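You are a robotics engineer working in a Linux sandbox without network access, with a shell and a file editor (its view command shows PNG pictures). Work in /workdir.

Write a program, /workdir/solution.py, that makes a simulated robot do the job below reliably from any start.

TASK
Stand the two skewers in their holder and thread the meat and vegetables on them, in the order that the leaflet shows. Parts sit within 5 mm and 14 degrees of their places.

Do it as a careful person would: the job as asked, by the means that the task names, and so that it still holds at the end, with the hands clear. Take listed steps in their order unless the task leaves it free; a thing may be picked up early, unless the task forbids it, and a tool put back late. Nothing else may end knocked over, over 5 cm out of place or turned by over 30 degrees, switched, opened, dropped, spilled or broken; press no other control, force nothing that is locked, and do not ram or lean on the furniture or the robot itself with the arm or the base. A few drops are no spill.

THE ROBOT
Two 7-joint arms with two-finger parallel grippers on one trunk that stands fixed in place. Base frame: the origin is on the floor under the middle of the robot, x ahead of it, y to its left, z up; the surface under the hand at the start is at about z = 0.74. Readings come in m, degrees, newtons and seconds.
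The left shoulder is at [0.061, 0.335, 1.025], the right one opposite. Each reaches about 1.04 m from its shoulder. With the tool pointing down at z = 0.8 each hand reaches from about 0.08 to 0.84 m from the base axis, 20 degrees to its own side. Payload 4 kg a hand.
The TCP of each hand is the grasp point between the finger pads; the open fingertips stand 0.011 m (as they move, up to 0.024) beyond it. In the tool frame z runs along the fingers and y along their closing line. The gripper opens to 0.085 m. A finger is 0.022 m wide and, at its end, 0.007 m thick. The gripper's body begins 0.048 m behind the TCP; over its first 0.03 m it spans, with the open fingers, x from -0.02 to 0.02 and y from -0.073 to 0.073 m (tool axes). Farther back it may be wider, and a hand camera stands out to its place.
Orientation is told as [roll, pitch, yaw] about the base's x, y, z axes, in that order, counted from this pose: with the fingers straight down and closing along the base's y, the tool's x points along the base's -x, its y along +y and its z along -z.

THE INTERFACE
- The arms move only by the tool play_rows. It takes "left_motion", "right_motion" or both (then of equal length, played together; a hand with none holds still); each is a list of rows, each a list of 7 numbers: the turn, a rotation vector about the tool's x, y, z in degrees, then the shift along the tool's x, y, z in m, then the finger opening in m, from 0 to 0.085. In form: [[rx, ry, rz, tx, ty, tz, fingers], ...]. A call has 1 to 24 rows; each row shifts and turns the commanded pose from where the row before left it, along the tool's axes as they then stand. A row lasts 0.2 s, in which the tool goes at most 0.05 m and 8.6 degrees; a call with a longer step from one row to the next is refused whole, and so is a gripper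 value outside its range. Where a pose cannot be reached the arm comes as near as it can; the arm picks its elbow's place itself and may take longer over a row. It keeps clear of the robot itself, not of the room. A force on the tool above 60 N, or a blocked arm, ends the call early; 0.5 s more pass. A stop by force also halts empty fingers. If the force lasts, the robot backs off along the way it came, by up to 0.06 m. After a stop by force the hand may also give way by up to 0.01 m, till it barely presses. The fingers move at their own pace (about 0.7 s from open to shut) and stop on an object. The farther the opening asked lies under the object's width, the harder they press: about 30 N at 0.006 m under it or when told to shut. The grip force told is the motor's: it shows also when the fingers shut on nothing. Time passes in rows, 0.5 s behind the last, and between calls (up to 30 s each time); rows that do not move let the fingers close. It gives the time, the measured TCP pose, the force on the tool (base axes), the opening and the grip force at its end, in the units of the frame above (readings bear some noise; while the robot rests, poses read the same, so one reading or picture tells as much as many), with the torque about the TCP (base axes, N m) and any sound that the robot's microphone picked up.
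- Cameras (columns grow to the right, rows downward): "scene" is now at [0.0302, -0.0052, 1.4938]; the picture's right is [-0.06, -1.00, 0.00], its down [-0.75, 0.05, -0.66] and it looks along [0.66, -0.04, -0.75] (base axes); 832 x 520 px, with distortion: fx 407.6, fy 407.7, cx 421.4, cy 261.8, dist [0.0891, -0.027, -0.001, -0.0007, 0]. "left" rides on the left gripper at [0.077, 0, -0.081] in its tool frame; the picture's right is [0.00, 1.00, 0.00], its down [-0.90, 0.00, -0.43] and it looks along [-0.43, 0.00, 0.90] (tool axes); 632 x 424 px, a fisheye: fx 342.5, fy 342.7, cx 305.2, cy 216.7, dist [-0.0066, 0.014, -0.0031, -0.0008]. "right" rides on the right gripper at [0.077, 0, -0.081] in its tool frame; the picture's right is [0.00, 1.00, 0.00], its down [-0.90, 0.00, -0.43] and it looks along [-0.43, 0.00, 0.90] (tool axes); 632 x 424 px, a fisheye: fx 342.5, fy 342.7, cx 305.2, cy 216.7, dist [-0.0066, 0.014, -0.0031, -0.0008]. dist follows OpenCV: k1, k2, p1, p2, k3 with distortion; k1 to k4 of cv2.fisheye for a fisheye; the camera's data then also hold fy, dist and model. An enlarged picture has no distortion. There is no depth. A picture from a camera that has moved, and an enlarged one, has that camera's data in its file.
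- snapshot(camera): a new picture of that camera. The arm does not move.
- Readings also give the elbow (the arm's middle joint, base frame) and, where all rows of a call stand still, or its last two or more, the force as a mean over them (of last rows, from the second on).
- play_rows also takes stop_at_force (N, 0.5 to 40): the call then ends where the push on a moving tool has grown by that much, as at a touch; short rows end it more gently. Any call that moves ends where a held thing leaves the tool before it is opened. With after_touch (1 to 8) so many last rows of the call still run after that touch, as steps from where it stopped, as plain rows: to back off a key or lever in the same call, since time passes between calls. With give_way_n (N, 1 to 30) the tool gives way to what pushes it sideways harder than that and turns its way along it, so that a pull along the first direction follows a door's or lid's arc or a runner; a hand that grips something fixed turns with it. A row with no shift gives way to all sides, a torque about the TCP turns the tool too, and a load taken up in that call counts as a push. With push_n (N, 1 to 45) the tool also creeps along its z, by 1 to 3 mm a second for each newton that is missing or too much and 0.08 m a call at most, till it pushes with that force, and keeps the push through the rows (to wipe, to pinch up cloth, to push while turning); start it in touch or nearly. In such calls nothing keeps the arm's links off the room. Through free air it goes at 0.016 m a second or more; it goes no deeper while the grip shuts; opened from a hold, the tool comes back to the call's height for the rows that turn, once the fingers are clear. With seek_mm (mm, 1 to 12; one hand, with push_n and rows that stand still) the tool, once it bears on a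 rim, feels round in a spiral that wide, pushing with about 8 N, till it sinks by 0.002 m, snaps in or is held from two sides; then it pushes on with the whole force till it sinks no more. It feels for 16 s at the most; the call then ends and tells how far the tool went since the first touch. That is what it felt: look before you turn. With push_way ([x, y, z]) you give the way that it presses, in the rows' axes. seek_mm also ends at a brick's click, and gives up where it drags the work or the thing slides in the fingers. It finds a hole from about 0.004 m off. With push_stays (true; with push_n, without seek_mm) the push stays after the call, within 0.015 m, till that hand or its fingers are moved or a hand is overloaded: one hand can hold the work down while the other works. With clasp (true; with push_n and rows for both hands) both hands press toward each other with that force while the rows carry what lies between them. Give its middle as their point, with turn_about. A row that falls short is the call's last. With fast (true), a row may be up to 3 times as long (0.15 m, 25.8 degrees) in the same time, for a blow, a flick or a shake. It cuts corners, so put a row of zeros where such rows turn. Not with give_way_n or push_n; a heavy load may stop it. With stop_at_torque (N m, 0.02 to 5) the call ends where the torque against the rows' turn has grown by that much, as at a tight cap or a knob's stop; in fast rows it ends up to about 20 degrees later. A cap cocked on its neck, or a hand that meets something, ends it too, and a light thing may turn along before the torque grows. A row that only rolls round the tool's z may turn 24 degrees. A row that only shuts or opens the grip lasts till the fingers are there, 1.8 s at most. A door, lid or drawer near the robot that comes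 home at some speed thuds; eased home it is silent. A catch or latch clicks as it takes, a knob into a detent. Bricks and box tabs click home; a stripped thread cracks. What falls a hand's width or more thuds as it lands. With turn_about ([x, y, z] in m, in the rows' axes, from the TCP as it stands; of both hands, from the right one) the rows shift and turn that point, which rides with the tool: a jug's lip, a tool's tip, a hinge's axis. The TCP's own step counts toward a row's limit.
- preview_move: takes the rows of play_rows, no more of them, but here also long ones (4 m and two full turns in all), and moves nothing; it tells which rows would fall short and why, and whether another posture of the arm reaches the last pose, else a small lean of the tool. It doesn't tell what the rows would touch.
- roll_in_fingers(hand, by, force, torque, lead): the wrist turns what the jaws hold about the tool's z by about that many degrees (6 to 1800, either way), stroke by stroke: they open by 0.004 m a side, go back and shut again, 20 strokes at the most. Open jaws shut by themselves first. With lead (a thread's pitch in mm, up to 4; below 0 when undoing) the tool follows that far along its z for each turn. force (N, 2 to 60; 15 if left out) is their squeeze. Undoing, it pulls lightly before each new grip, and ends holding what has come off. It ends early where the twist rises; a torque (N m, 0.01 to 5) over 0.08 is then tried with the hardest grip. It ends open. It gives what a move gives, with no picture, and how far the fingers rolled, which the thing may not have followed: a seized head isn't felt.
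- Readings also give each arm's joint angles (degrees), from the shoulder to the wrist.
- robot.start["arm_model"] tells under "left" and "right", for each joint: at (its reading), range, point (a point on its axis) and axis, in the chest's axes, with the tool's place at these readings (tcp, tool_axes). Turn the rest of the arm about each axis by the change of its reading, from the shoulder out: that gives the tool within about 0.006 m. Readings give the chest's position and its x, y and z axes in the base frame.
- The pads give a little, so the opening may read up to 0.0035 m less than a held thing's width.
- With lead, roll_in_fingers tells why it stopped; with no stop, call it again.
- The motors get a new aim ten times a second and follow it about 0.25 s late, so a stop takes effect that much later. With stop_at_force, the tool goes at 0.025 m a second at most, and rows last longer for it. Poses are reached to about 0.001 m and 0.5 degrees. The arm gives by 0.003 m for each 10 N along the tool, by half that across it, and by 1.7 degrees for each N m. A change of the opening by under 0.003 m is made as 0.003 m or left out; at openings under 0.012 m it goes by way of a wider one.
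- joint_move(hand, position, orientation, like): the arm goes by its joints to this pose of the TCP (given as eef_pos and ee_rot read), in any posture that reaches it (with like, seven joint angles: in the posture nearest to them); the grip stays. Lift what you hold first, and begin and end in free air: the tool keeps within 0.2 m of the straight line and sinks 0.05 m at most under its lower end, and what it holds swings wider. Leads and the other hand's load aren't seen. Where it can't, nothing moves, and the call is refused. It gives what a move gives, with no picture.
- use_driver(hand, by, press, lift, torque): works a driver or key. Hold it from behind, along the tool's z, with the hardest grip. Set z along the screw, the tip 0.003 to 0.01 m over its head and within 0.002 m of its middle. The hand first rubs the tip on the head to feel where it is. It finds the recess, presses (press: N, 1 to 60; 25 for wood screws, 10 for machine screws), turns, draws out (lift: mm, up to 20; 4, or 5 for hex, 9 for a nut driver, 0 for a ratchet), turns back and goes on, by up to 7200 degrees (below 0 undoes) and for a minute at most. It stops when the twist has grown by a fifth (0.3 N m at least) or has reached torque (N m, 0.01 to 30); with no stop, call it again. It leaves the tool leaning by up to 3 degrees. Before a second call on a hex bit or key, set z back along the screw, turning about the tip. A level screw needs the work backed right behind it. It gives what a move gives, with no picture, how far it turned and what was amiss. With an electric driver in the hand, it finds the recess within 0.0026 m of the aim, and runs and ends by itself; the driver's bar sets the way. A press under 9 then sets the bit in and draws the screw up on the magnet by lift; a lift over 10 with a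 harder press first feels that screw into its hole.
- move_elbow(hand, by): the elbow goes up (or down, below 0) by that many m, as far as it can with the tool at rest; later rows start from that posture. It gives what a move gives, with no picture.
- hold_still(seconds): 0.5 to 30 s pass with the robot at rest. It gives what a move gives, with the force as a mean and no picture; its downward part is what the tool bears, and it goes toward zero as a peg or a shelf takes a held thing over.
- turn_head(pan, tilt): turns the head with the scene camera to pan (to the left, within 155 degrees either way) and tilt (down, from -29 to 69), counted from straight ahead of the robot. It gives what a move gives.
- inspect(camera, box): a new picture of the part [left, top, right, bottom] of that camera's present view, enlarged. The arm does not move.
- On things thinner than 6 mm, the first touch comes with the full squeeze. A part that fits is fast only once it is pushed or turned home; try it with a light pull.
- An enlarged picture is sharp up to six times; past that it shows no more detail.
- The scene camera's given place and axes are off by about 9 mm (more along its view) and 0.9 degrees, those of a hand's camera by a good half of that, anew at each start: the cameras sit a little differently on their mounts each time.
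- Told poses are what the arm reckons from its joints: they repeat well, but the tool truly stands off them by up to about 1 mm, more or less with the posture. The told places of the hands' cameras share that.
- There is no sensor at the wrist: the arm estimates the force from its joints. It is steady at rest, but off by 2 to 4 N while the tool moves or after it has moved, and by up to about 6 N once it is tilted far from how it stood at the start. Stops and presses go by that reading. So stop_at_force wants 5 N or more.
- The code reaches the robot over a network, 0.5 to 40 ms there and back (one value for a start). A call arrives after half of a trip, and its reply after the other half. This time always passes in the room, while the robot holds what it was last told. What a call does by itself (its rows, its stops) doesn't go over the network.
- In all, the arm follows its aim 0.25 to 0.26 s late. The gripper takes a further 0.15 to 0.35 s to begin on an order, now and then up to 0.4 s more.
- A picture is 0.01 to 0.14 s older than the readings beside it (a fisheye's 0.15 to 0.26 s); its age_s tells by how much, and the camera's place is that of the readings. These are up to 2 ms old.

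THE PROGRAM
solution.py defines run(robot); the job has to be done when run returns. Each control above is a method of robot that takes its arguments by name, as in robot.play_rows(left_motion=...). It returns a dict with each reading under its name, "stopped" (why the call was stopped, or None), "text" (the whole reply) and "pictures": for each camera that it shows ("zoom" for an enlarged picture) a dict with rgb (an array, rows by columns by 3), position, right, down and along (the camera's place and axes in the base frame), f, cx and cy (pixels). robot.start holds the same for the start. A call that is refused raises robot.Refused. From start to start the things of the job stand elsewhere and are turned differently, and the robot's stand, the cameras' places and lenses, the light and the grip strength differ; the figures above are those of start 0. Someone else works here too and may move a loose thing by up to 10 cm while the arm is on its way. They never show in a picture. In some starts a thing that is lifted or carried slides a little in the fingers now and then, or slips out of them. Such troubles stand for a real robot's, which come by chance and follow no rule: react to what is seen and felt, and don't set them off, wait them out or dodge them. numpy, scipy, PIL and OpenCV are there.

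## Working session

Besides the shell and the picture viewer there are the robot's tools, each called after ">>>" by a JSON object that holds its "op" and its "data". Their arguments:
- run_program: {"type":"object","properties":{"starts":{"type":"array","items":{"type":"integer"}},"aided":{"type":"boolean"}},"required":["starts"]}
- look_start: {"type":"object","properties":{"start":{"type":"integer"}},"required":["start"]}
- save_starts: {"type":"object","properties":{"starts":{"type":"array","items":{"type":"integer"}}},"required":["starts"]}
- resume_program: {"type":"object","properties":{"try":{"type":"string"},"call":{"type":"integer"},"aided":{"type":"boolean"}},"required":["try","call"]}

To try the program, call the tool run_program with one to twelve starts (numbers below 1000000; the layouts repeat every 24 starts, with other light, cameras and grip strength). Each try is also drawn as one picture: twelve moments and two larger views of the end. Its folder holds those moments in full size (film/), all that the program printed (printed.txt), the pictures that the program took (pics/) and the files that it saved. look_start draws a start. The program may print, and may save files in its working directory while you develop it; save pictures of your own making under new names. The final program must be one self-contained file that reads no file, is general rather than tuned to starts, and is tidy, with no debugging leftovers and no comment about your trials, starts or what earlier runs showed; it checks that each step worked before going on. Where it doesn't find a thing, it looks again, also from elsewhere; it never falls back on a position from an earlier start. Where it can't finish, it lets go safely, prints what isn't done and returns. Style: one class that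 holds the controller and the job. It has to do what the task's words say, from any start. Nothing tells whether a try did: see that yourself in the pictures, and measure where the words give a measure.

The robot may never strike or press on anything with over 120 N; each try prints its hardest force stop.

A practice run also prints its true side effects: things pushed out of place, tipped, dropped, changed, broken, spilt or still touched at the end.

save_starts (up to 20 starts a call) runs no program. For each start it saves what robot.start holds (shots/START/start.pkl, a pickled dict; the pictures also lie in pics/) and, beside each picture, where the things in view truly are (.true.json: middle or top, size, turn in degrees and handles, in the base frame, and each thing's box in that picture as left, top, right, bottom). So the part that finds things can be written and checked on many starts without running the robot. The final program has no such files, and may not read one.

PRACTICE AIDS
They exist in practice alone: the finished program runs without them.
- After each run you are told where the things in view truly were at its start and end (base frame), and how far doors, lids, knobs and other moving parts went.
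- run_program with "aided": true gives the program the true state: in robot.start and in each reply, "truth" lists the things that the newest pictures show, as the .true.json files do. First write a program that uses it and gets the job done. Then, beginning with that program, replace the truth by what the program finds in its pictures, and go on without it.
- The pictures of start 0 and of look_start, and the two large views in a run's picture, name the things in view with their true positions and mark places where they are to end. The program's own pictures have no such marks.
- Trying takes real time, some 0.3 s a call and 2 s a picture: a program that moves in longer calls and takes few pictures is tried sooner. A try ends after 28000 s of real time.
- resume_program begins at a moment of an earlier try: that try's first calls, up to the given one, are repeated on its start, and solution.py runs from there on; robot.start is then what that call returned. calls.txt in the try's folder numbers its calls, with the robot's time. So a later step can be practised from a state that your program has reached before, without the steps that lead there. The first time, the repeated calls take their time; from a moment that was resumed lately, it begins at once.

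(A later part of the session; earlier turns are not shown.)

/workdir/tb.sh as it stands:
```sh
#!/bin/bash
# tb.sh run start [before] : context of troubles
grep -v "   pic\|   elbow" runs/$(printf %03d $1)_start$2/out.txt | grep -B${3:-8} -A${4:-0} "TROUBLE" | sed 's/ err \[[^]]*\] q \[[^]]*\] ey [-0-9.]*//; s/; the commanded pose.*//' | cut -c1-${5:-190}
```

```bash
cd /workdir; wc -l src/core.py; sed -n 1,420p src/core.py
```

```text
1736 src/core.py
"""Stands the two skewers in their holder and threads the food on them, layer by layer.

Lengths are in metres and angles in degrees. A pose is [x, y, z, yaw, roll, tilt]: at yaw 180 the
hand's camera faces away from the robot, and a positive tilt leans the fingers to the camera's side.
"""
from itertools import islice, product
from types import SimpleNamespace

import cv2
import numpy as np
from scipy.optimize import least_squares
from scipy.signal import fftconvolve
from scipy.spatial.transform import Rotation

# The leaflet's order, from the guard up. Each hand serves the skewer on its own side.
RECIPE = {'left': ('lamb', 'onion', 'lamb', 'pepper', 'lamb'),
          'right': ('chicken', 'pepper', 'chicken', 'tomato', 'chicken')}
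SIDE = {'left': 1, 'right': -1}
OTHER = {'left': 'right', 'right': 'left'}

# Food: half sizes (along the slot, across it, along the hole) and the roundness of the outline.
FOOD = {'lamb': (np.array([.0170, .0148, .0140]), 1.26),
        'chicken': (np.array([.0175, .0152, .0135]), 1.37),
        'pepper': (np.array([.0154, .0161, .0100]), 1.55),
        'onion': (np.array([.0163, .0152, .0090]), 1.40),
        'tomato': (np.array([.0170, .0170, .0145]), 1.70)}
SLOT = np.array([.00345, .00166])

# Colours as stretches of log chroma round white: direction, least and greatest strength.
COLOURS = {'plain': (0, 0, .02), 'table': (-76, .11, .17), 'blue': (134, .4, .8),
           'rest': (-45, .28, .36), 'handle': (-56, .40, .55), 'chicken': (-66, .42, 1.),
           'yellow': (-76, .8, 1.5), 'lamb': (-2, .35, 1.3), 'tomato': (-29, .85, 1.5),
           'pepper': (-129, .35, 1.4), 'onion': (43, .17, 1.2)}
SHADED = {'lamb': 'rest', 'tomato': 'lamb', 'chicken': 'handle'}
WHITE_FROM_TABLE = np.array([-.03, .12])
UNSEEN = 255

# Heights, and sizes of the holder and the skewers.
TABLE = .74
REST, PLATE, BOARD, BARS, RIM = TABLE + .004, TABLE + .006, TABLE + .012, TABLE + .022, TABLE + .041
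SOCKET_OFFSET = .06
HANDLE, HANDLE_RADIUS, GUARD, GRIP_AT, LENGTH = .052, .007, .061, .085, .214
BLADE_WIDE, BLADE_THIN = .006, .0025
BLADE_WIDTHS = np.arange(.0025, .007, .0005)
TIP = PLATE + LENGTH
LEAFLET_WIDTH, LEAFLET_SLOPE = .43, 2.1
WALL = .71

# The robot.
SHOULDER = {hand: np.array([.061, .335 * side, 1.025]) for hand, side in SIDE.items()}
UPPER_ARM, FOREARM, WRIST = .42, .314, .3095
CAMERA_PLACE = np.array([.0775, 0, -.081])
CAMERA_LEAN = 25.5
STRAIGHT = np.array([0., 15, 0, 105, 0, 0, 0])
ELBOW_PLAY = .07
OPEN = .085
PAD = .011
PINCH = 5.5
SQUEEZE = {'lamb': .0045, 'chicken': .0045, 'pepper': .0045, 'onion': .0045, 'tomato': .0058}
THREAD_TILT = 60
HOVER = .045

# The left hand's poses for calibrating: x and y from the holder, height, yaw from straight ahead, tilt.
TOUR = ((-.1, .12, .14, 40, 22), (-.14, .06, .16, 0, 5), (-.14, .08, .14, -55, 20), (-.05, .12, .12, -100, 50),
        (-.16, .1, .15, -120, 0), (-.16, .12, .16, -160, -10))

# The map of the table.
CELL = .002
MAP_ORIGIN = np.array([.36, -.9])
MAP = np.stack(np.meshgrid(np.arange(340), np.arange(900), indexing='ij'), -1) * CELL + MAP_ORIGIN

UP = np.array([0., 0, 1])
DOWN_AXES = np.diag([-1., 1, -1])


def unit(vector):
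    return vector / np.linalg.norm(vector)


def spin(axis, degrees):
    return cv2.Rodrigues(np.radians(degrees) * np.asarray(axis, float))[0]


def bearing(vector):
    return np.degrees(np.arctan2(vector[1], vector[0]))


def angle(a, b):
    return np.degrees(np.arccos(np.clip(unit(a) @ unit(b), -1, 1)))


def near_turn(degrees, centre):
    return centre + (degrees - centre + 180) % 360 - 180


def axes(pose):
    """The tool's axes at a pose, as columns."""
    return spin(UP, pose[3]) @ spin((1, 0, 0), pose[4]) @ spin((0, 1, 0), pose[5]) @ DOWN_AXES


def make_pose(position, tool_axes, near_yaw):
    yaw, roll, tilt = Rotation.from_matrix(tool_axes @ DOWN_AXES).as_euler('ZXY', degrees=True)
    return np.r_[position, near_turn(yaw, near_yaw), roll, tilt]


def shifted(pose, shift):
    return np.r_[pose[:3] + shift, pose[3:]]


def subdivide(way, length, degrees):
    poses = [way[0]]
    for a, b in zip(way, way[1:]):
        count = int(max(np.linalg.norm((b - a)[:3]) / length, np.linalg.norm((b - a)[3:]) / degrees)) + 1
        poses += list(np.linspace(a, b, count + 1)[1:])
    return poses


def fingertip(width):
    """How far the fingertips stand beyond the TCP at an opening."""
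    return np.sqrt(.05715 ** 2 - (width / 2 - .005) ** 2) - .0324


def lattice(low, high, spacing):
    lines = [np.linspace(a, b, int(np.ceil((b - a) / spacing)) + 1) for a, b in zip(low, high)]
    return np.stack(np.meshgrid(*lines), -1).reshape(-1, len(lines))


def gripper(opening, closed=None):
    """Points all over the hand, in the tool's frame, as it shuts from one opening to another."""
    inner, outer = (closed or opening) / 2, opening / 2
    tip = fingertip(2 * inner)
    half = np.vstack([lattice((-PAD, inner, tip - .012), (PAD, outer + .008, tip), .0045),
                      lattice((-PAD, inner, tip - .04), (PAD, outer + .014, tip - .018), .0075),
                      lattice((-.019, inner, tip - .052), (.019, outer + .026, tip - .04), .013),
                      lattice((-.02, 0, -.08), (.02, .063 + outer / 4, -.04), .02),
                      lattice((-.038, 0, -.14), (.038, .04, -.08), .026),
                      lattice((-.053, 0, -.125), (-.053, .02, -.085), .02),
                      lattice((.066, 0, -.115), (.098, .016, -.073), .022),
                      lattice((.035, 0, -.17), (.088, .048, -.135), .027),
                      lattice((-.05, 0, -.36), (.05, .05, -.17), .034)])
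    return np.vstack([half, half * (1, -1, 1)])


def extent(kind, directions):
    """How far a piece reaches from its middle along directions given in its own frame."""
    half, power = FOOD[kind]
    return (np.abs(directions * half) ** power).sum(-1) ** (1 / power)


def girth(along):
    """A skewer's greatest width at a distance from its butt, leaving out the guard."""
    return 2 * HANDLE_RADIUS if along < HANDLE else BLADE_WIDE


def crossing(origins, directions):
    """The point nearest to several rays."""
    across = [np.eye(3) - np.outer(d, d) for d in directions]
    return np.linalg.solve(sum(across), sum(a @ o for a, o in zip(across, origins)))


def project(view, points):
    local = (np.asarray(points) - view.place) @ view.axes
    x, y, z = np.moveaxis(local, -1, 0)
    if view.model == 'fisheye':
        radius = np.hypot(x, y) + 1e-12
        off = np.arctan2(radius, z)
        gain = off * np.polyval([*view.dist[::-1], 1], off ** 2) / radius
        x, y = x * gain, y * gain
    else:
        x, y = x / np.maximum(z, 1e-6), y / np.maximum(z, 1e-6)
        if view.model:
            k1, k2, p1, p2, k3 = view.dist
            r2 = np.minimum(x * x + y * y, 2.5)
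            gain = np.polyval([k3, k2, k1, 1], r2)
            x, y = (x * gain + 2 * p1 * x * y + p2 * (r2 + 2 * x * x),
                    y * gain + 2 * p2 * x * y + p1 * (r2 + 2 * y * y))
    return np.stack([x, y], -1) * view.focal + view.centre


def ray(view, pixel):
    """The line of sight through a pixel of an enlarged picture."""
    return view.axes @ unit(np.r_[(pixel - view.centre) / view.focal, 1])


def sighted(sights):
    """Where the lines of sight through the middles of some silhouettes cross."""
    return crossing([seen.view.place for seen in sights],
                    [ray(seen.view, (seen.outline.min(0) + seen.outline.max(0)) / 2) for seen in sights])


def at_height(origin, direction, z):
    return origin + direction * (z - origin[2]) / direction[2]


def lifted(xy, z):
    return np.concatenate([xy, np.full(xy.shape[:-1] + (1,), z)], -1)


def sample(view, image, points, smooth=True, outside=0):
    """What a picture shows at a grid of points."""
    pixels = project(view, points).astype(np.float32)
    mode = cv2.INTER_LINEAR if smooth else cv2.INTER_NEAREST
    return cv2.remap(image, pixels[..., 0], pixels[..., 1], mode, borderValue=outside)


def chroma(rgb):
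    logs = np.log(rgb + np.float32(4))
    return logs[..., (0, 2)] - logs[..., 1:2]


def classify(rgb, white):
    tint = chroma(cv2.GaussianBlur(rgb.astype(np.float32), (0, 0), 1.2)) - white.astype(np.float32)
    tint = tint[..., 0] + 1j * tint[..., 1]
    distances = []
    for direction, least, most in COLOURS.values():
        along = tint * np.complex64(np.exp(-1j * np.radians(direction)))
        distances.append(np.abs(along - along.real.clip(least, most)))
    return np.argmin(distances, 0).astype(np.uint8)


def coloured(classes, *names):
    return np.isin(classes, [list(COLOURS).index(name) for name in names]).astype(np.uint8)


def disc(radius):
    size = 2 * max(1, round(radius)) + 1
    return cv2.getStructuringElement(cv2.MORPH_ELLIPSE, (size, size))


def opened(mask, radius):
    return cv2.morphologyEx(mask, cv2.MORPH_OPEN, disc(radius))


def closed(mask, radius):
    return cv2.morphologyEx(mask, cv2.MORPH_CLOSE, disc(radius))


def blobs(mask):
    """Outlines of a mask's regions, the largest first."""
    found = cv2.findContours(mask, cv2.RETR_EXTERNAL, cv2.CHAIN_APPROX_NONE)[0]
    return sorted((outline[:, 0] for outline in found), key=cv2.contourArea, reverse=True)


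def filled(shape, outline):
    return cv2.fillConvexPoly(np.zeros(shape, np.uint8), cv2.convexHull(np.int32(np.round(outline))), 1)


def cells(xy):
    """Column and row of places on the map."""
    return ((np.asarray(xy)[..., :2] - MAP_ORIGIN) / CELL)[..., ::-1]


def places(column_row):
    return np.asarray(column_row)[..., ::-1] * CELL + MAP_ORIGIN


def lookup(chart, points):
    index = np.rint(cells(points)).astype(int)
    return chart[index[..., 1].clip(0, chart.shape[0] - 1), index[..., 0].clip(0, chart.shape[1] - 1)]


def footprint(points, radius=0):
    """The map's cells within a radius of the hull of some places."""
    ring = radius * np.array([(np.cos(a), np.sin(a)) for a in np.arange(16) * np.pi / 8])
    corners = np.atleast_2d(points)[:, None, :2] + ring
    return filled(MAP.shape[:2], cells(corners.reshape(-1, 2))) > 0


def clearance(heights, pose, body):
    points = pose[:3] + body @ axes(pose).T
    return (points[:, 2] - lookup(heights, points)).min()


def tangents(view, outline, count, within=None):
    """Outward normals of planes through the camera that touch an outline, where it isn't cut off."""
    turns = np.arange(count) * 2 * np.pi / count
    directions = np.c_[np.cos(turns), np.sin(turns)]
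    reach = (outline - view.centre) / view.focal @ directions.T
    normals = np.c_[directions, -reach.max(0) - .5 / view.focal[0]]
    normals = normals / np.linalg.norm(normals, axis=1)[:, None] @ view.axes.T
    if within is None:
        return normals
    touch = outline[reach.argmax(0)]
    return normals[cv2.erode(within, disc(3), borderValue=0)[touch[:, 1], touch[:, 0]] > 0]


def gaps(planes, point):
    """Signed distances of a point from planes given as pairs of a camera's place and normals."""
    return np.concatenate([normals @ (point - place) for place, normals in planes])


def stripe(view, start, end, widths, span):
    """Looks for a thin bar near a line; gives its strength and the point at its middle."""
    middle = (start + end) / 2
    across = unit(np.cross(end - start, middle - view.place))
    step = .0001
    offsets = np.arange(-span - .005, span + .005, step)
    points = np.linspace(start, end, 40)[:, None] + offsets[:, None] * across
    strip = np.log(sample(view, view.rgb, points) + np.float32(8))
    edges = np.linalg.norm(np.gradient(cv2.GaussianBlur(strip, (0, 0), 2.2, sigmaY=2), axis=1), axis=2)
    best = (0, middle)
    for width in widths:
        count = round(width / step)
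        scores = np.sqrt(np.sqrt(edges[:, count:] * edges[:, :-count])).mean(0)
        centres = (offsets[count:] + offsets[:-count]) / 2
        scores[np.abs(centres) > span] = 0
        if scores.max() ** 2 / step / 1000 > best[0]:
            best = (scores.max() ** 2 / step / 1000, middle + centres[scores.argmax()] * across)
    return best


class Cook:
    """The robot's controller and the job. A step that fails raises RuntimeError and is tried anew."""

    def __init__(self, robot):
        self.robot = robot
        self.now = robot.start
        self.arms = robot.start['arm_model']
        self.chest = np.array(robot.start['chest position'])
        self.lenses = dict(robot.start['pictures'])
        leaning = spin((0, 1, 0), -CAMERA_LEAN) @ spin(UP, 90)
        self.mounts = {'left': (CAMERA_PLACE, leaning), 'right': (CAMERA_PLACE, leaning),
                       'scene': (np.zeros(3), np.eye(3))}
        self.whites = {}
        self.opening = {hand: OPEN for hand in SIDE}
        self.yaw = {hand: 180 - side * self.joints(hand)[6] for hand, side in SIDE.items()}
        self.parked = {}
        self.raised = {hand: STRAIGHT for hand in SIDE}
        self.holder = None
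        self.sockets = {}
        self.occupied = set()
        self.standing = set()
        self.unchecked = set()
        self.blades = {}
        self.threaded = {hand: [] for hand in SIDE}
        self.held = {}
        self.ground = np.full(MAP.shape[:2], TABLE, np.float32)
        self.pieces = []
        self.laid = {}
        self.skewers = []
        self.berths = []
        self.failures = 0
        self.random = np.random.default_rng(0)

    # ---- Arms ----------------------------------------------------------------------------------

    def joints(self, hand):
        return np.array(self.now[hand + '_joint angles'], float)

    def pose(self, hand):
        turned = Rotation.from_euler('xyz', self.now[hand + '_ee_rot'], degrees=True).as_matrix()
        return make_pose(self.now[hand + '_eef_pos'], turned @ DOWN_AXES, self.yaw[hand])

    @staticmethod
    def easy_yaw(hand, position):
        """The yaw at which the wrist is untwisted."""
        return 180 + bearing(position - SHOULDER[hand])

    def kinematics(self, hand, joints):
        """The TCP, the tool's axes, the Jacobian and the elbow at some joint angles."""
        arm = self.arms[hand]
        turned, moved, lines = np.eye(3), self.chest, []
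        for axis, point, change in zip(arm['axis'], arm['point'], joints - arm['at']):
            axis, point = turned @ axis, turned @ point + moved
            lines.append((axis, point))
            turn = spin(axis, change)
            turned, moved = turn @ turned, turn @ (moved - point) + point
        tcp = turned @ arm['tcp'] + moved
        directions, points = np.array(lines).transpose(1, 0, 2)
        jacobian = np.vstack([np.cross(directions, tcp - points).T, directions.T])
        return tcp, turned @ np.transpose(arm['tool_axes']), jacobian, points[3]

    @staticmethod
    def top_elbow(hand, wrist):
        """Where the elbow is when it is as high as it can be."""
        distance = min(np.linalg.norm(wrist - SHOULDER[hand]), UPPER_ARM + FOREARM - .001)
        along = unit(wrist - SHOULDER[hand])
        foot = (UPPER_ARM ** 2 - FOREARM ** 2 + distance ** 2) / (2 * distance)
        return SHOULDER[hand] + along * foot + unit(UP - along * along[2]) * np.sqrt(UPPER_ARM ** 2 - foot ** 2)

    def off_walls(self, point, margin):
        return self.holder is None or abs(point[1] - self.holder[1]) < WALL - margin

    def comfortable(self, hand, pose):
        """A quick test of whether the arm is likely to reach a pose."""
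        fingers = axes(pose)[:, 2]
        wrist = pose[:3] - WRIST * fingers
        return (.31 < np.linalg.norm(wrist - SHOULDER[hand]) < .715 and self.off_walls(wrist, .14)
                and abs(pose[3] - self.easy_yaw(hand, wrist)) < 160
                and angle(wrist - self.top_elbow(hand, wrist), fingers) < 108)

    def rehearse(self, hand, joints, way, raising=False):
        """Follows a way with the least joint motion, as the arm does, if need be raising the elbow at
        each of its poses. Gives the steps with their joint angles, or None if a joint comes near its
        stop or the arm near a wall or the parked other arm."""
        low, high = np.transpose(self.arms[hand]['range']) + [[6, 6, 6, 15, 6, 6, 6], [-6] * 7]
        other = self.parking(OTHER[hand])
        other_wrist = other[:3] - WRIST * axes(other)[:, 2]
        other_arm = np.vstack([np.linspace(other[:3], other_wrist, 5),
                               np.linspace(other_wrist, self.top_elbow(OTHER[hand], other_wrist), 5)])
        chances = [(way[0], True)] * 20 if raising and np.abs(joints - self.raised[hand]).max() > 1 else []
        for a, b in zip(way, way[1:]):
            chances += [(pose, False) for pose in subdivide([a, b], .042, 7)[1:]] + [(b, True)] * 20 * raising
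        elbow = self.kinematics(hand, joints)[3]
        steps = [SimpleNamespace(pose=way[0], joints=joints, elbow=elbow, swung=False)]
        for pose, may_swing in chances:
            wrist, before = pose[:3] - WRIST * axes(pose)[:, 2], elbow
            rise = self.top_elbow(hand, wrist) - elbow
            if may_swing and not (np.linalg.norm(rise) > .058 if steps[-1].swung
                                  else np.linalg.norm(rise) > ELBOW_PLAY and abs(joints[5]) > 6):
                continue
            for aim, swing in (((steps[-1].pose + pose) / 2, may_swing), (pose, False), (pose, False)):
                tcp, tool_axes, jacobian, elbow = self.kinematics(hand, joints)
                inverse = np.linalg.solve(jacobian @ jacobian.T + 1e-5 * np.eye(6), jacobian).T
                error = np.r_[aim[:3] - tcp, cv2.Rodrigues(axes(aim) @ tool_axes.T)[0][:, 0]]
                joints = joints + np.degrees(inverse @ error)
                if swing:
                    gain = np.r_[np.cross(jacobian[3:, :3].T, elbow - SHOULDER[hand]) @ rise, np.zeros(4)]
                    joints = joints + 8 * unit(gain - inverse @ jacobian @ gain)
            own = np.array([pose[:3], (pose[:3] + wrist) / 2, wrist, elbow])
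```

```bash
cd /workdir; ./tb.sh 35 13 14 4 220 | head -120
```

```text
   stripes 0.17 0.61
   stripes 0.01 0.79
   la[696  90] la[791  50] la[768 122] ch[ 733 -129] ch[845 259] ch[532 216] pe[ 613 -258] pe[ 756 -484] on[ 518 -288] to[ 756 -400] ({middle=[605.2 -16.6 758.0] way=[9.3 -1000.0 0.0] strength=0.7901894}, {middle=[557.8 
73/106 > examine {kind=chicken centre=[732.7 -128.7 759.5]}
   mv 77 r 12 [651.6 -109.9 843.2|197 25 18] g 85.1 0.1 
   mv 80 r 8 [675.0 -186.0 845.1|197 -25 18] g 85.1 0.0 
   {kind=chicken centre=[731.6 -129.5 759.5] flat=True tilt=0 yaw=116} TRUE [0.732, -0.128, 0.76] err [-0.4 -1.5 -0.5] yaw 116.0 tilt 0
80/116 > plan_move {kind=chicken centre=[731.6 -129.5 759.5] flat=True tilt=0 yaw=116} right True
  124 -> ({hand=right pose=[736.1 -127.3 771.9|206 -0 0] width=0.0350 hold=0.0060 put_tilt=0.0000 cost=1.3750}, [644.4 -318.0 779.1|340 0 0])
80/124 > take {kind=chicken centre=[731.6 -129.5 759.5] flat=True tilt=0 yaw=116} {hand=right pose=[736.1 -127.3 771.9|206 -0 0] width=0.0350 hold=0.0060 put_tilt=0.0000 cost=1.3750}
   fingers r (0.0440) 0.0439 0.1
   mv 85 r 5 [736.1 -127.3 816.9|206 -0 0] g 43.9 0.0 
   !! ['stopped in row 1 (right hand): the force on the tool changed by as much as was asked
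   mv 87 r 1 [735.7 -127.2 771.9|206 -0 0] g 43.9 0.4 STOP
TROUBLE the fingers met something on their way to the chicken
87/132 > recover
   fingers r (0.0519) 0.052 0.0
   mv 90 r 1 [736.2 -127.6 838.9|206 -0 0] g 52.0 0.1 
   mv 93 r 11 [670.0 -529.9 1050.0|180 0 22] g 52.0 0.0 
--
   mv 171 r 2 [519.7 -72.1 839.4|208 11 27] g 84.8 0.0 
   {middle=[603.7 -23.6 760.4] way=[-0.2 -1000.0 3.7] strength=0.814436} TRUE [0.604, -0.103, 0.759] err [-0.4 -1.6 1.7] yaw -180.0 tilt 90
171/248 > plan_standing {middle=[603.7 -23.6 760.4] way=[-0.2 -1000.0 3.7] strength=0.814436} ((-20, 0.0080), (-20, 0.0050), (-10, 0.0050))
  249 -> {hand=right pose=[603.6 -88.3 776.4|90 0 -20] width=0.0060 way=[939.7 -0.0 -342.0] socket=left}
   fingers r (0.0240) 0.0239 0.0
   mv 177 r 19 [603.6 -88.3 821.4|90 0 -20] g 23.9 0.0 
   stripe 2.615 [-0.9 0.0 -0.0]
   mv 180 r 1 [603.6 -88.3 776.4|90 0 -20] g 23.9 0.0 
   fingers r (0) 0.0059 28.4
   mv 183 r 1 [603.6 -88.3 821.4|90 0 -20] g 5.9 28.3 
   mv 186 r 14 [664.3 -68.5 863.6|172 -0 31] g 5.9 28.3 
   mv 188 r 2 [672.8 -65.7 869.6|184 -0 38] g 5.9 28.5 
   mv 189 r 2 [681.4 -63.0 875.7|196 -0 45] g 5.9 28.7 
   DROPPED at [703.0 -56.0 891.7|225 0 63]
TROUBLE test drop
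191/270 > recover
191/270 > untwist right
   mv 193 r 5 [706.4 -207.4 1018.0|200 0 61] g 16.0 0.0 
   mv 194 r 2 [707.7 -268.0 1068.6|190 0 61] g 16.0 0.1 
--
   mv 317 r 2 [519.8 -72.2 839.3|208 11 28] g 85.1 0.0 
   {middle=[603.1 -22.7 760.8] way=[2.0 -1000.0 -4.7] strength=0.87350535} TRUE [0.604, -0.102, 0.759] err [-0.8 -1.7 1.5] yaw 180.0 tilt 90
317/422 > plan_standing {middle=[603.1 -22.7 760.8] way=[2.0 -1000.0 -4.7] strength=0.87350535} ((-20, 0.0080), (-20, 0.0050), (-10, 0.0050))
  422 -> {hand=right pose=[603.2 -87.5 776.2|90 0 -20] width=0.0060 way=[939.7 0.0 -342.0] socket=right}
   fingers r (0.0240) 0.0239 0.0
   mv 324 r 19 [603.2 -87.5 821.2|90 0 -20] g 23.9 0.1 
   stripe 2.468 [-0.8 -0.0 -0.0]
   mv 327 r 1 [603.2 -87.5 776.2|90 0 -20] g 23.9 0.1 
   fingers r (0) 0.0059 28.1
   mv 329 r 1 [603.2 -87.5 821.2|90 0 -20] g 5.9 28.3 
   mv 333 r 13 [660.8 -133.2 862.3|164 0 29] g 5.9 28.4 
   mv 334 r 2 [669.6 -140.1 868.5|176 0 36] g 5.9 28.6 
   mv 336 r 2 [678.3 -147.0 874.8|187 0 44] g 5.9 28.9 
   DROPPED at [705.2 -167.6 894.2|222 0 66]
TROUBLE test drop
337/443 > recover
337/443 > untwist right
   mv 340 r 7 [667.6 -285.0 1055.5|194 0 48] g 16.0 0.2 
   mv 342 r 2 [695.3 -314.1 1097.9|185 0 56] g 16.0 0.1 
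--
351/459 > examine_skewer {middle=[694.0 -146.7 758.0] way=[867.8 497.0 0.0] strength=0.26689455}
   fingers r (0.0850) 0.0851 0.1
   mv 356 r 11 [634.9 -93.1 915.4|197 21 14] g 85.1 0.1 
   mv 358 r 7 [685.5 -181.4 862.3|197 -21 4] g 85.1 0.0 
   {middle=[691.1 -143.5 768.2] way=[800.3 532.2 276.1] strength=0.26689455} TRUE [0.764, -0.111, 0.753] err [-8.1 10.6 37.6] yaw -65.0 tilt 97
358/467 > plan_standing {middle=[691.1 -143.5 768.2] way=[800.3 532.2 276.1] strength=0.26689455} ((-20, 0.0080), (-20, 0.0050), (-10, 0.0050))
  467 -> None
358/467 > plan_laying {middle=[691.1 -143.5 768.2] way=[800.3 532.2 276.1] strength=0.26689455}
  467 -> {hand=right pose=[734.2 -114.8 801.6|214 0 16] width=0.0060 way=[1000.0 0.0 -0.0] laid=[603.6 -82.6 780.3|90 0 0]}
   fingers r (0.0240) 0.0236 0.0
   mv 362 r 6 [734.2 -114.8 846.6|214 0 16] g 23.6 0.1 
   stripe 0.083 [2.6 -3.9 -0.1]
   mv 365 r 1 [734.2 -114.8 801.6|214 0 16] g 23.6 0.1 
   fingers r (0) 0.0 24.1
TROUBLE the fingers did not shut on the skewer
366/476 > recover
366/476 > untwist right
   untwisted 366 [  5  60 -24  62  21  47   6] [734.0 -114.8 801.5|214 0 16]
366/476 > untwist right
   untwisted 366 [  5  60 -24  62  21  47   6] [734.0 -114.8 801.5|214 0 16]
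TROUBLE the right arm has no free way
366/476 > recover
366/476 > untwist right
   untwisted 366 [  5  60 -24  62  21  47   6] [734.0 -114.8 801.5|214 0 16]
366/476 > untwist right
   untwisted 366 [  5  60 -24  62  21  47   6] [734.0 -114.8 801.5|214 0 16]
TROUBLE the right arm has no free way
366/476 > recover
366/476 > untwist right
   untwisted 366 [  5  60 -24  62  21  47   6] [734.0 -114.8 801.5|214 0 16]
366/476 > untwist right
   untwisted 366 [  5  60 -24  62  21  47   6] [734.0 -114.8 801.5|214 0 16]
TROUBLE the right arm has no free way
366/477 > recover
366/477 > untwist right
   untwisted 366 [  5  60 -24  62  21  47   6] [734.0 -114.8 801.5|214 0 16]
366/477 > untwist right
   untwisted 366 [  5  60 -24  62  21  47   6] [734.0 -114.8 801.5|214 0 16]
TROUBLE the right arm has no free way
366/477 > recover
366/477 > untwist right
   untwisted 366 [  5  60 -24  62  21  47   6] [734.0 -114.8 801.5|214 0 16]
366/477 > untwist right
   untwisted 366 [  5  60 -24  62  21  47   6] [734.0 -114.8 801.5|214 0 16]
TROUBLE the right arm has no free way
366/477 > recover
366/477 > untwist right
   untwisted 366 [  5  60 -24  62  21  47   6] [734.0 -114.8 801.5|214 0 16]
366/477 > untwist right
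   untwisted 366 [  5  60 -24  62  21  47   6] [734.0 -114.8 801.5|214 0 16]
TROUBLE the right arm has no free way
366/477 > recover
366/477 > untwist right
   untwisted 366 [  5  60 -24  62  21  47   6] [734.0 -114.8 801.5|214 0 16]
366/478 > untwist right
   untwisted 366 [  5  60 -24  62  21  47   6] [734.0 -114.8 801.5|214 0 16]
TROUBLE the right arm has no free way
366/478 > recover
366/478 > untwist right
   untwisted 366 [  5  60 -24  62  21  47   6] [734.0 -114.8 801.5|214 0 16]
```

```bash
cd /workdir; sed -n 420,800p src/core.py
```

```text
            own = np.array([pose[:3], (pose[:3] + wrist) / 2, wrist, elbow])
            outward = (elbow[1] - before[1]) * SIDE[hand] > .001
            overshoot = elbow + (elbow - before) / 2
            if (np.linalg.norm(error[:3]) > .004 or (joints < low).any() or (joints > high).any()
                    or elbow[2] < 1 or (outward and not self.off_walls(overshoot, .11))
                    or (self.holder is not None
                        and np.linalg.norm(own[:, None] - other_arm, axis=2).min() < .15)):
                return None
            if may_swing and steps[-1].swung:
                steps.pop()
            steps.append(SimpleNamespace(pose=pose, joints=joints, elbow=elbow, swung=may_swing))
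        return steps

    def ways(self, hand, start, goal, detours):
        """Ways between two poses: straight, over what is in between, then with detours."""
        def at(pose, z):
            return shifted(pose, UP * max(0, z - pose[2]))

        yield [start, goal]
        for z in (.86, .94, 1.02):
            if z > goal[2]:
                yield [start, at(goal, z), goal]
            if z > start[2]:
                yield [start, at(start, z), goal]
            if z > max(start[2], goal[2]):
                yield [start, at(start, z), at(goal, z), goal]
        random = np.random.default_rng(0)
        for count in range(detours):
            z = (.9, 1.03)[count % 2]
            via = at((start + goal) / 2, z) + random.normal(0, (.04, .06, .01, 30, 0, 0))
            via[[0, 5]] = min(via[0], .64), random.uniform(0, 65)
            yield [start, at(start, z), via, at(goal, z), goal] if count % 4 > 1 else [start, via, goal]

    def route(self, hand, goal, body, then=(), after=None, detours=4):
        """A free way to a pose from which the arm can go on through some further poses, or None.
        It starts where the arm is, or else where another route ends."""
        start, joints = (after.end, after.joints) if after else (self.pose(hand), self.joints(hand))
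        heights = self.heights(after and after.taken)
        least = min(.01, clearance(heights, start, body) - .001)
        for way in self.ways(hand, start, goal, detours) if clearance(heights, goal, body) > .01 else ():
            if any(clearance(heights, pose, body) < (least if np.linalg.norm((pose - start)[:3]) < .07 else .01)
                   for pose in subdivide(way, .015, 5)):
                continue
            for raising in (False, True):
                steps = self.rehearse(hand, joints, subdivide(way, .3, 40) if raising else way, raising)
                rest = steps and self.rehearse(hand, steps[-1].joints, [goal, *then])
                if rest:
                    return SimpleNamespace(steps=steps[1:], joints=rest[-1].joints, end=rest[-1].pose, taken=None)
        return None

    def move(self, hand, way, touch=None, step=.045):
        """Plays a way. With a touch force it ends at a touch, and tells whether it did."""
        poses = subdivide([self.pose(hand), *way], step, 7.5)
        opening = self.opening[hand]
        rows = [[*Rotation.from_matrix(axes(a).T @ axes(b)).as_rotvec(degrees=True),
                 *((b - a)[:3] @ axes(a)), opening] for a, b in zip(poses, poses[1:])]
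        rows += [[0, 0, 0, 0, 0, 0, opening]] * 2
        for first in range(0, len(rows), 24):
            self.play(hand, rows[first:first + 24], **({'stop_at_force': touch} if touch else {}))
            self.yaw[hand] = poses[min(first + 12, len(poses) - 1)][3]
            self.yaw[hand] = self.pose(hand)[3]
            stopped = self.now['stopped']
            short = stopped or 'out of reach' in self.now['text']
            if hand in self.held and 'left the tool' in (stopped or ''):
                self.fingers(hand, opening)
            if hand in self.held and not self.holding(hand):
                del self.held[hand]
                raise RuntimeError('what the %s hand carried slipped out' % hand)
            if stopped and touch:
                return True
            if short:
                raise RuntimeError('the %s arm fell short: %s' % (hand, stopped or 'out of reach'))
        return False

    def play(self, hand, rows, **options):
        self.now = self.robot.play_rows(**{hand + '_motion': np.array(rows, float).tolist()}, **options)

    def settle(self, hand, goal):
        for _ in range(3):
            error = goal - self.pose(hand)
            if np.abs(error[:2]).max() < .00035 and abs(error[2]) < .001 and np.abs(error[3:]).max() < .6:
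                break
            self.move(hand, [goal])

    def body(self, hand, opening=None):
        points = gripper(self.opening[hand] if opening is None else opening)
        return np.vstack([points, self.held[hand].points]) if hand in self.held else points

    def follow(self, hand, steps):
        """Plays rehearsed steps and tells whether the arm kept to them. The stages are short near a
        wall, and where the wrist is nearly straight and the elbow hard to foresee."""
        stage = []
        for step, following in zip(steps, steps[1:] + [None]):
            if step.swung:
                self.raise_elbow(hand)
            else:
                stage.append(step.pose)
                if following and not following.swung and (
                        len(stage) < 2 or (abs(following.joints[5]) > 20 and self.off_walls(following.elbow, .14))):
                    continue
                if not self.rehearse(hand, self.joints(hand), [self.pose(hand), *stage]):
                    return False
                self.move(hand, stage)
                stage = []
            elbow = self.kinematics(hand, self.joints(hand))[3]
            astray = elbow - step.elbow
            if (np.linalg.norm(astray) > .025 or np.abs(step.joints - self.joints(hand)).max() > 15
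                    or (astray[1] * SIDE[hand] > .005 and not self.off_walls(elbow, .115))):
                return False
        return True

    def travel(self, hand, goal, then=(), detours=40):
        """Goes to a pose by a free way, planning anew where the arm strays; tells whether it got there."""
        for _ in range(15):
            route = self.route(hand, goal, self.body(hand), then, detours=detours)
            if not route or self.follow(hand, route.steps):
                return bool(route)
        return False

    def go(self, hand, goal, opening=None, then=()):
        """Sets the fingers, if an opening is given, and goes to a pose."""
        if opening is not None and abs(opening - self.opening[hand]) > .0005:
            self.fingers(hand, opening)
        if not self.travel(hand, goal, then):
            self.untwist(hand)
            if not self.travel(hand, goal, then):
                raise RuntimeError('the %s arm has no free way' % hand)

    def raise_elbow(self, hand):
        pose = self.pose(hand)
        top = self.top_elbow(hand, pose[:3] - WRIST * axes(pose)[:, 2])
        elbow = np.array(self.now[hand + '_elbow'])
        if np.linalg.norm(top - elbow) > ELBOW_PLAY:
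            self.now = self.robot.move_elbow(hand=hand, by=float(top[2] - elbow[2]))
        self.raised[hand] = self.joints(hand)

    def parking(self, hand):
        """A pose high up on the hand's own side, out of the scene camera's sight of the table."""
        y = .32 * SIDE[hand] if self.holder is None else self.holder[1] + .43 * SIDE[hand]
        return np.array([.67, y, 1.05, 180, 0, 22])

    def park(self, hand):
        """Takes a hand to its parking pose, with the wrist untwisted and the elbow up."""
        def twisted(joints):
            return joints[5] < 0 or abs(joints[4]) > 85

        goal = self.parking(hand)
        for _ in range(3):
            if np.linalg.norm((self.pose(hand) - goal)[:3]) < .01 and not twisted(self.joints(hand)):
                break
            route = self.route(hand, goal, self.body(hand))
            if not route or twisted(route.joints):
                self.untwist(hand)
            self.go(hand, goal)
            self.raise_elbow(hand)
        self.parked[hand] = self.joints(hand)

    def untwist(self, hand):
        """Straightens the wrist high over the table, where its joints can turn back with the tool at rest."""
        tcp, tool_axes = self.kinematics(hand, STRAIGHT)[:2]
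        for turn in (0, -45, 45, -90, 90, -135, 135):
            goal = make_pose(tcp, tool_axes @ spin(UP, turn), 180)
            if self.travel(hand, goal, detours=12):
                self.raise_elbow(hand)
                orientation = Rotation.from_matrix(tool_axes @ DOWN_AXES).as_euler('xyz', degrees=True)
                self.now = self.robot.joint_move(hand=hand, position=tcp.tolist(), orientation=orientation.tolist(),
                                                 like=STRAIGHT.tolist())
                self.yaw[hand] = 180
                return

    def fingers(self, hand, opening):
        self.opening[hand] = opening
        self.play(hand, [[0, 0, 0, 0, 0, 0, opening]])

    def holding(self, hand):
        return self.now[hand + '_grip_force'] > 1.2 and self.now[hand + '_grip_width'] > .0013

    # ---- Cameras -------------------------------------------------------------------------------

    def carrier(self, camera):
        """Place and axes of what a camera rides on."""
        if camera == 'scene':
            told = self.lenses[camera]
            turned = Rotation.from_matrix(np.transpose([told['right'], told['down'], told['along']]))
            return np.array(told['position']), turned.as_matrix()
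        pose = self.pose(camera)
        return pose[:3], axes(pose)

    def lens(self, camera, picture):
        view = SimpleNamespace(
            camera=camera, rgb=picture['rgb'], carrier=self.carrier(camera), classes=None,
            model=picture.get('model'), dist=np.array(picture.get('dist', ())),
            focal=np.array([picture['f'], picture.get('fy', picture['f'])]),
            centre=np.array([picture['cx'], picture['cy']]))
        self.mount(view)
        return view

    def mount(self, view):
        (place, turned), (offset, leaning) = view.carrier, self.mounts[view.camera]
        view.place, view.axes = place + turned @ offset, turned @ leaning

    def snapshot(self, camera):
        picture = self.robot.snapshot(camera=camera)['pictures'][camera]
        self.lenses[camera] = picture
        return self.lens(camera, picture)

    def zoom(self, camera, points, margin):
        """An enlarged picture of some points and what lies within a margin of them."""
        whole = self.lens(camera, self.lenses[camera])
        around = np.atleast_2d(points)[:, None] + margin * np.vstack([whole.axes.T[:2], -whole.axes.T[:2]])
        pixels = project(whole, around.reshape(-1, 3))
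        size = whole.rgb.shape[1::-1]
        low, high = np.clip(pixels.min(0), 0, size), np.clip(pixels.max(0), 0, size)
        if (high - low).min() < 12:
            raise RuntimeError('a place is out of the %s camera\'s sight' % camera)
        box = [int(value) for value in (*low, *high)]
        return self.lens(camera, self.robot.inspect(camera=camera, box=box)['pictures']['zoom'])

    def classes(self, view):
        if view.classes is None:
            view.classes = classify(view.rgb, self.whites[view.camera])
        return view.classes

    def share(self, view, points, *colours):
        """The share of some points at which a view shows one of some colours."""
        return coloured(sample(view, self.classes(view), points[None], False), *colours).mean()

    def plan_view(self, views, z):
        """The colours that the views show on the map's cells, taken to lie at a height."""
        chart = np.full(MAP.shape[:2], UNSEEN, np.uint8)
        for view in views:
            seen = sample(view, self.classes(view), lifted(MAP, z), False, UNSEEN)
            chart = np.where(chart == UNSEEN, seen, chart)
        return chart

    def balance(self, views, bare):
        """Takes a camera's white from cells where the table is mostly bare."""
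        rgb = np.vstack([sample(view, view.rgb, lifted(MAP, TABLE))[bare] for view in views])
        self.whites[views[0].camera] = np.median(chroma(rgb[rgb.max(1) > 70]), 0) + WHITE_FROM_TABLE

    def calibrate(self, views):
        """Fits the three cameras' mounts so that their rays to the same marks meet."""
        grid = lattice(self.holder[:2] - (.25, .34), self.holder[:2] + (.14, .34), .0006)
        grid = lifted(grid.reshape(-1, len(np.unique(grid[:, 0])), 2), BOARD)
        marks = []
        for view in views:
            flat = sample(view, view.rgb, grid)
            lit = cv2.erode((flat.max(2) > 45).astype(np.uint8), disc(4))
            keys, looks = cv2.SIFT_create(2500, contrastThreshold=.01).detectAndCompute(
                cv2.cvtColor(flat, cv2.COLOR_RGB2GRAY), lit)
            small = [key.size < 12 for key in keys]
            spots = np.float32([key.pt for key in keys])[small]
            points = grid[0, 0] + np.outer(spots[:, 0], grid[0, 1] - grid[0, 0]) \
                + np.outer(spots[:, 1], grid[1, 0] - grid[0, 0])
            marks.append((points, looks[small], (points - view.place) @ view.axes))
        pairs = []
        for i, j in product(range(len(views)), repeat=2):
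            if i < j and views[i].camera != 'scene':
                for best, second in cv2.BFMatcher().knnMatch(marks[i][1], marks[j][1], k=2):
                    a, b = marks[i][0][best.queryIdx], marks[j][0][best.trainIdx]
                    if (best.distance < .75 * second.distance and np.linalg.norm(a - b) < .04
                            and angle(a - views[i].place, b - views[j].place) > 9):
                        pairs.append((i, j, unit(marks[i][2][best.queryIdx]), unit(marks[j][2][best.trainIdx])))
        if len(pairs) < 300:
            raise RuntimeError('too few marks to calibrate the cameras')
        first, second, rays, other_rays = map(np.array, zip(*pairs))
        nominal = dict(self.mounts)

        def misses(changes):
            for (camera, (offset, leaning)), change in zip(nominal.items(), changes.reshape(3, 6)):
                self.mounts[camera] = offset + change[:3] / 1000, leaning @ spin(change[3:], 1)
            for view in views:
                self.mount(view)
            place, turned = np.array([v.place for v in views]), np.array([v.axes for v in views])
            a, b = np.einsum('nij,nj->ni', turned[first], rays), np.einsum('nij,nj->ni', turned[second], other_rays)
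            base = place[second] - place[first]
            lever = np.sqrt((np.cross(base, a) ** 2 + np.cross(base, b) ** 2).sum(1))
            pixels = 340 * (base * np.cross(a, b)).sum(1) / lever
            return np.r_[pixels, changes * np.tile(np.repeat([.02, .2], 3), 3)]

        changes = np.zeros(18)
        for scale in (3, .4):
            changes = least_squares(misses, changes, loss='cauchy', f_scale=scale).x
        if np.median(np.abs(misses(changes))) > 1:
            self.mounts = nominal
            raise RuntimeError('the cameras\' pictures do not agree')

    # ---- The table -----------------------------------------------------------------------------

    def on_holder(self, points):
        """Places given in the holder's frame, whose y runs from the right socket to the left one."""
        return np.asarray(points) @ spin(UP, self.holder[2])[:2, :2].T + self.holder[:2]

    def holder_area(self, low, high):
        return footprint(self.on_holder(list(product(*zip(low, high)))))

    def find_holder(self, views):
        """Matches the plate and its two labels; gives the holder's x, y and yaw."""
        chart = self.plan_view(views, PLATE)
        layers = [coloured(chart, 'plain'), coloured(chart, 'lamb'), coloured(chart, 'yellow', 'chicken')]
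        offsets = np.stack(np.meshgrid(*[np.arange(-70, 71) * CELL] * 2, indexing='ij'), -1)
        best = (0,)
        for yaw in range(-24, 25, 3):
            x, y = np.moveaxis(offsets @ spin(UP, yaw)[:2, :2], -1, 0)
            plate = (np.abs(x) < .04) & (np.abs(y) < .11)
            border = (np.abs(x) < .055) & (np.abs(y) < .125) & ~plate
            labels = [(np.abs(x + .026) < .01) & (np.abs(y - side * SOCKET_OFFSET) < .03) for side in (1, -1)]
            shapes = [plate / plate.sum() - border / border.sum()] + [.5 * l / l.sum() for l in labels]
            score = sum(fftconvolve(layer, shape[::-1, ::-1], 'same') for layer, shape in zip(layers, shapes))
            if score.max() > best[0]:
                best = (score.max(), *MAP.reshape(-1, 2)[score.argmax()], yaw)
        if best[0] < .7:
            raise RuntimeError('the holder is not to be seen')
        return np.array(best[1:])

    def find_socket(self, views, guess):
        """Finds a socket's middle by the circles of its bore and its rim."""
        step = .0002
        offsets = np.stack(np.meshgrid(*[np.arange(-120, 121) * step] * 2, indexing='ij'), -1)
        around = (offsets[..., 0] + 1j * offsets[..., 1])[55:-55, 55:-55]
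        score = 0
        for z, radius in ((RIM - .003, .0077), (RIM, .0113)):
            edges = 0
            for view in views:
                grey = sample(view, view.rgb, lifted(guess + offsets, z)).mean(2, dtype=np.float32)
                along_x, along_y = np.gradient(cv2.GaussianBlur(np.log(grey + 8), (0, 0), 1))
                slope = (along_x + 1j * along_y) * (cv2.erode(grey, disc(4)) > 0)
                edges = edges + slope ** 2 / (np.abs(slope) ** 1.5 + 1e-4)
            ring = np.exp(-((np.abs(around) - radius) / .00025) ** 2 - 2j * np.angle(around))
            score = score + fftconvolve(edges, ring / np.abs(ring).sum(), 'valid').real
        if score.max() < 3 * score.std():
            raise RuntimeError('a socket is not to be seen')
        return guess + (np.array(np.unravel_index(score.argmax(), score.shape)) - 55) * step

    def table_views(self):
        for hand in SIDE:
            self.park(hand)
        halves = [lattice((.47, y, TABLE), (.97, y + .58, TABLE), 1) for y in self.holder[1] + np.array([0, -.58])]
        return [self.zoom('scene', corners, .015) for corners in halves]

    def prepare(self):
        """Finds the holder, then looks at it from many sides to calibrate the cameras."""
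        for hand in SIDE:
            self.raise_elbow(hand)
        for hand in SIDE:
            self.park(hand)
        view = self.snapshot('scene')
        self.balance([view], (MAP[..., 0] > .5) & (np.abs(MAP[..., 1]) < .6))
        self.holder = self.find_holder([view])
        self.now = self.robot.turn_head(pan=float(bearing(self.holder)), tilt=48.)
        self.now = self.robot.hold_still(seconds=.5)
        self.snapshot('scene')
        scene = self.table_views()
        self.balance(scene, (MAP[..., 0] > .5) & (np.abs(MAP[..., 1] - self.holder[1]) < .6))
        self.chart(scene)
        views = []
        for hand, side in SIDE.items():
            for x, y, z, yaw, tilt in TOUR:
                x, y = self.holder[:2] + (x, y * side) + self.random.normal(0, .01 * bool(self.failures), 2)
                goal = np.array([x, y, TABLE + z, 180 + yaw * side, 0, tilt])
                if self.travel(hand, goal, detours=4):
                    views.append(self.snapshot(hand))
            self.park(hand)
        if min(sum(view.camera == hand for view in views) for hand in SIDE) < 5:
            raise RuntimeError('too few views to calibrate the cameras')
        details = [self.zoom('scene', lifted(self.on_holder((-.07, y)), TABLE), .13) for y in (.15, 0, -.15)]
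        self.calibrate(views + details)
        for view in scene:
            self.mount(view)
        bare = cv2.erode(coloured(self.plan_view(scene, TABLE), 'table'), disc(8)) > 0
        for hand in SIDE:
            self.balance([view for view in views if view.camera == hand], bare & self.holder_area((-.22, -.3), (.1, .3)))
        self.holder = self.find_holder(scene)
        sockets = {hand: self.find_socket(views, self.on_holder((0, side * SOCKET_OFFSET)))
                   for hand, side in SIDE.items()}
        line = sockets['left'] - sockets['right']
        if abs(np.linalg.norm(line) - 2 * SOCKET_OFFSET) > .003:
            raise RuntimeError('the sockets were not found at their distance')
        self.holder = np.r_[sockets['right'] + line / 2, bearing(line) - 90]
        self.sockets = sockets
```

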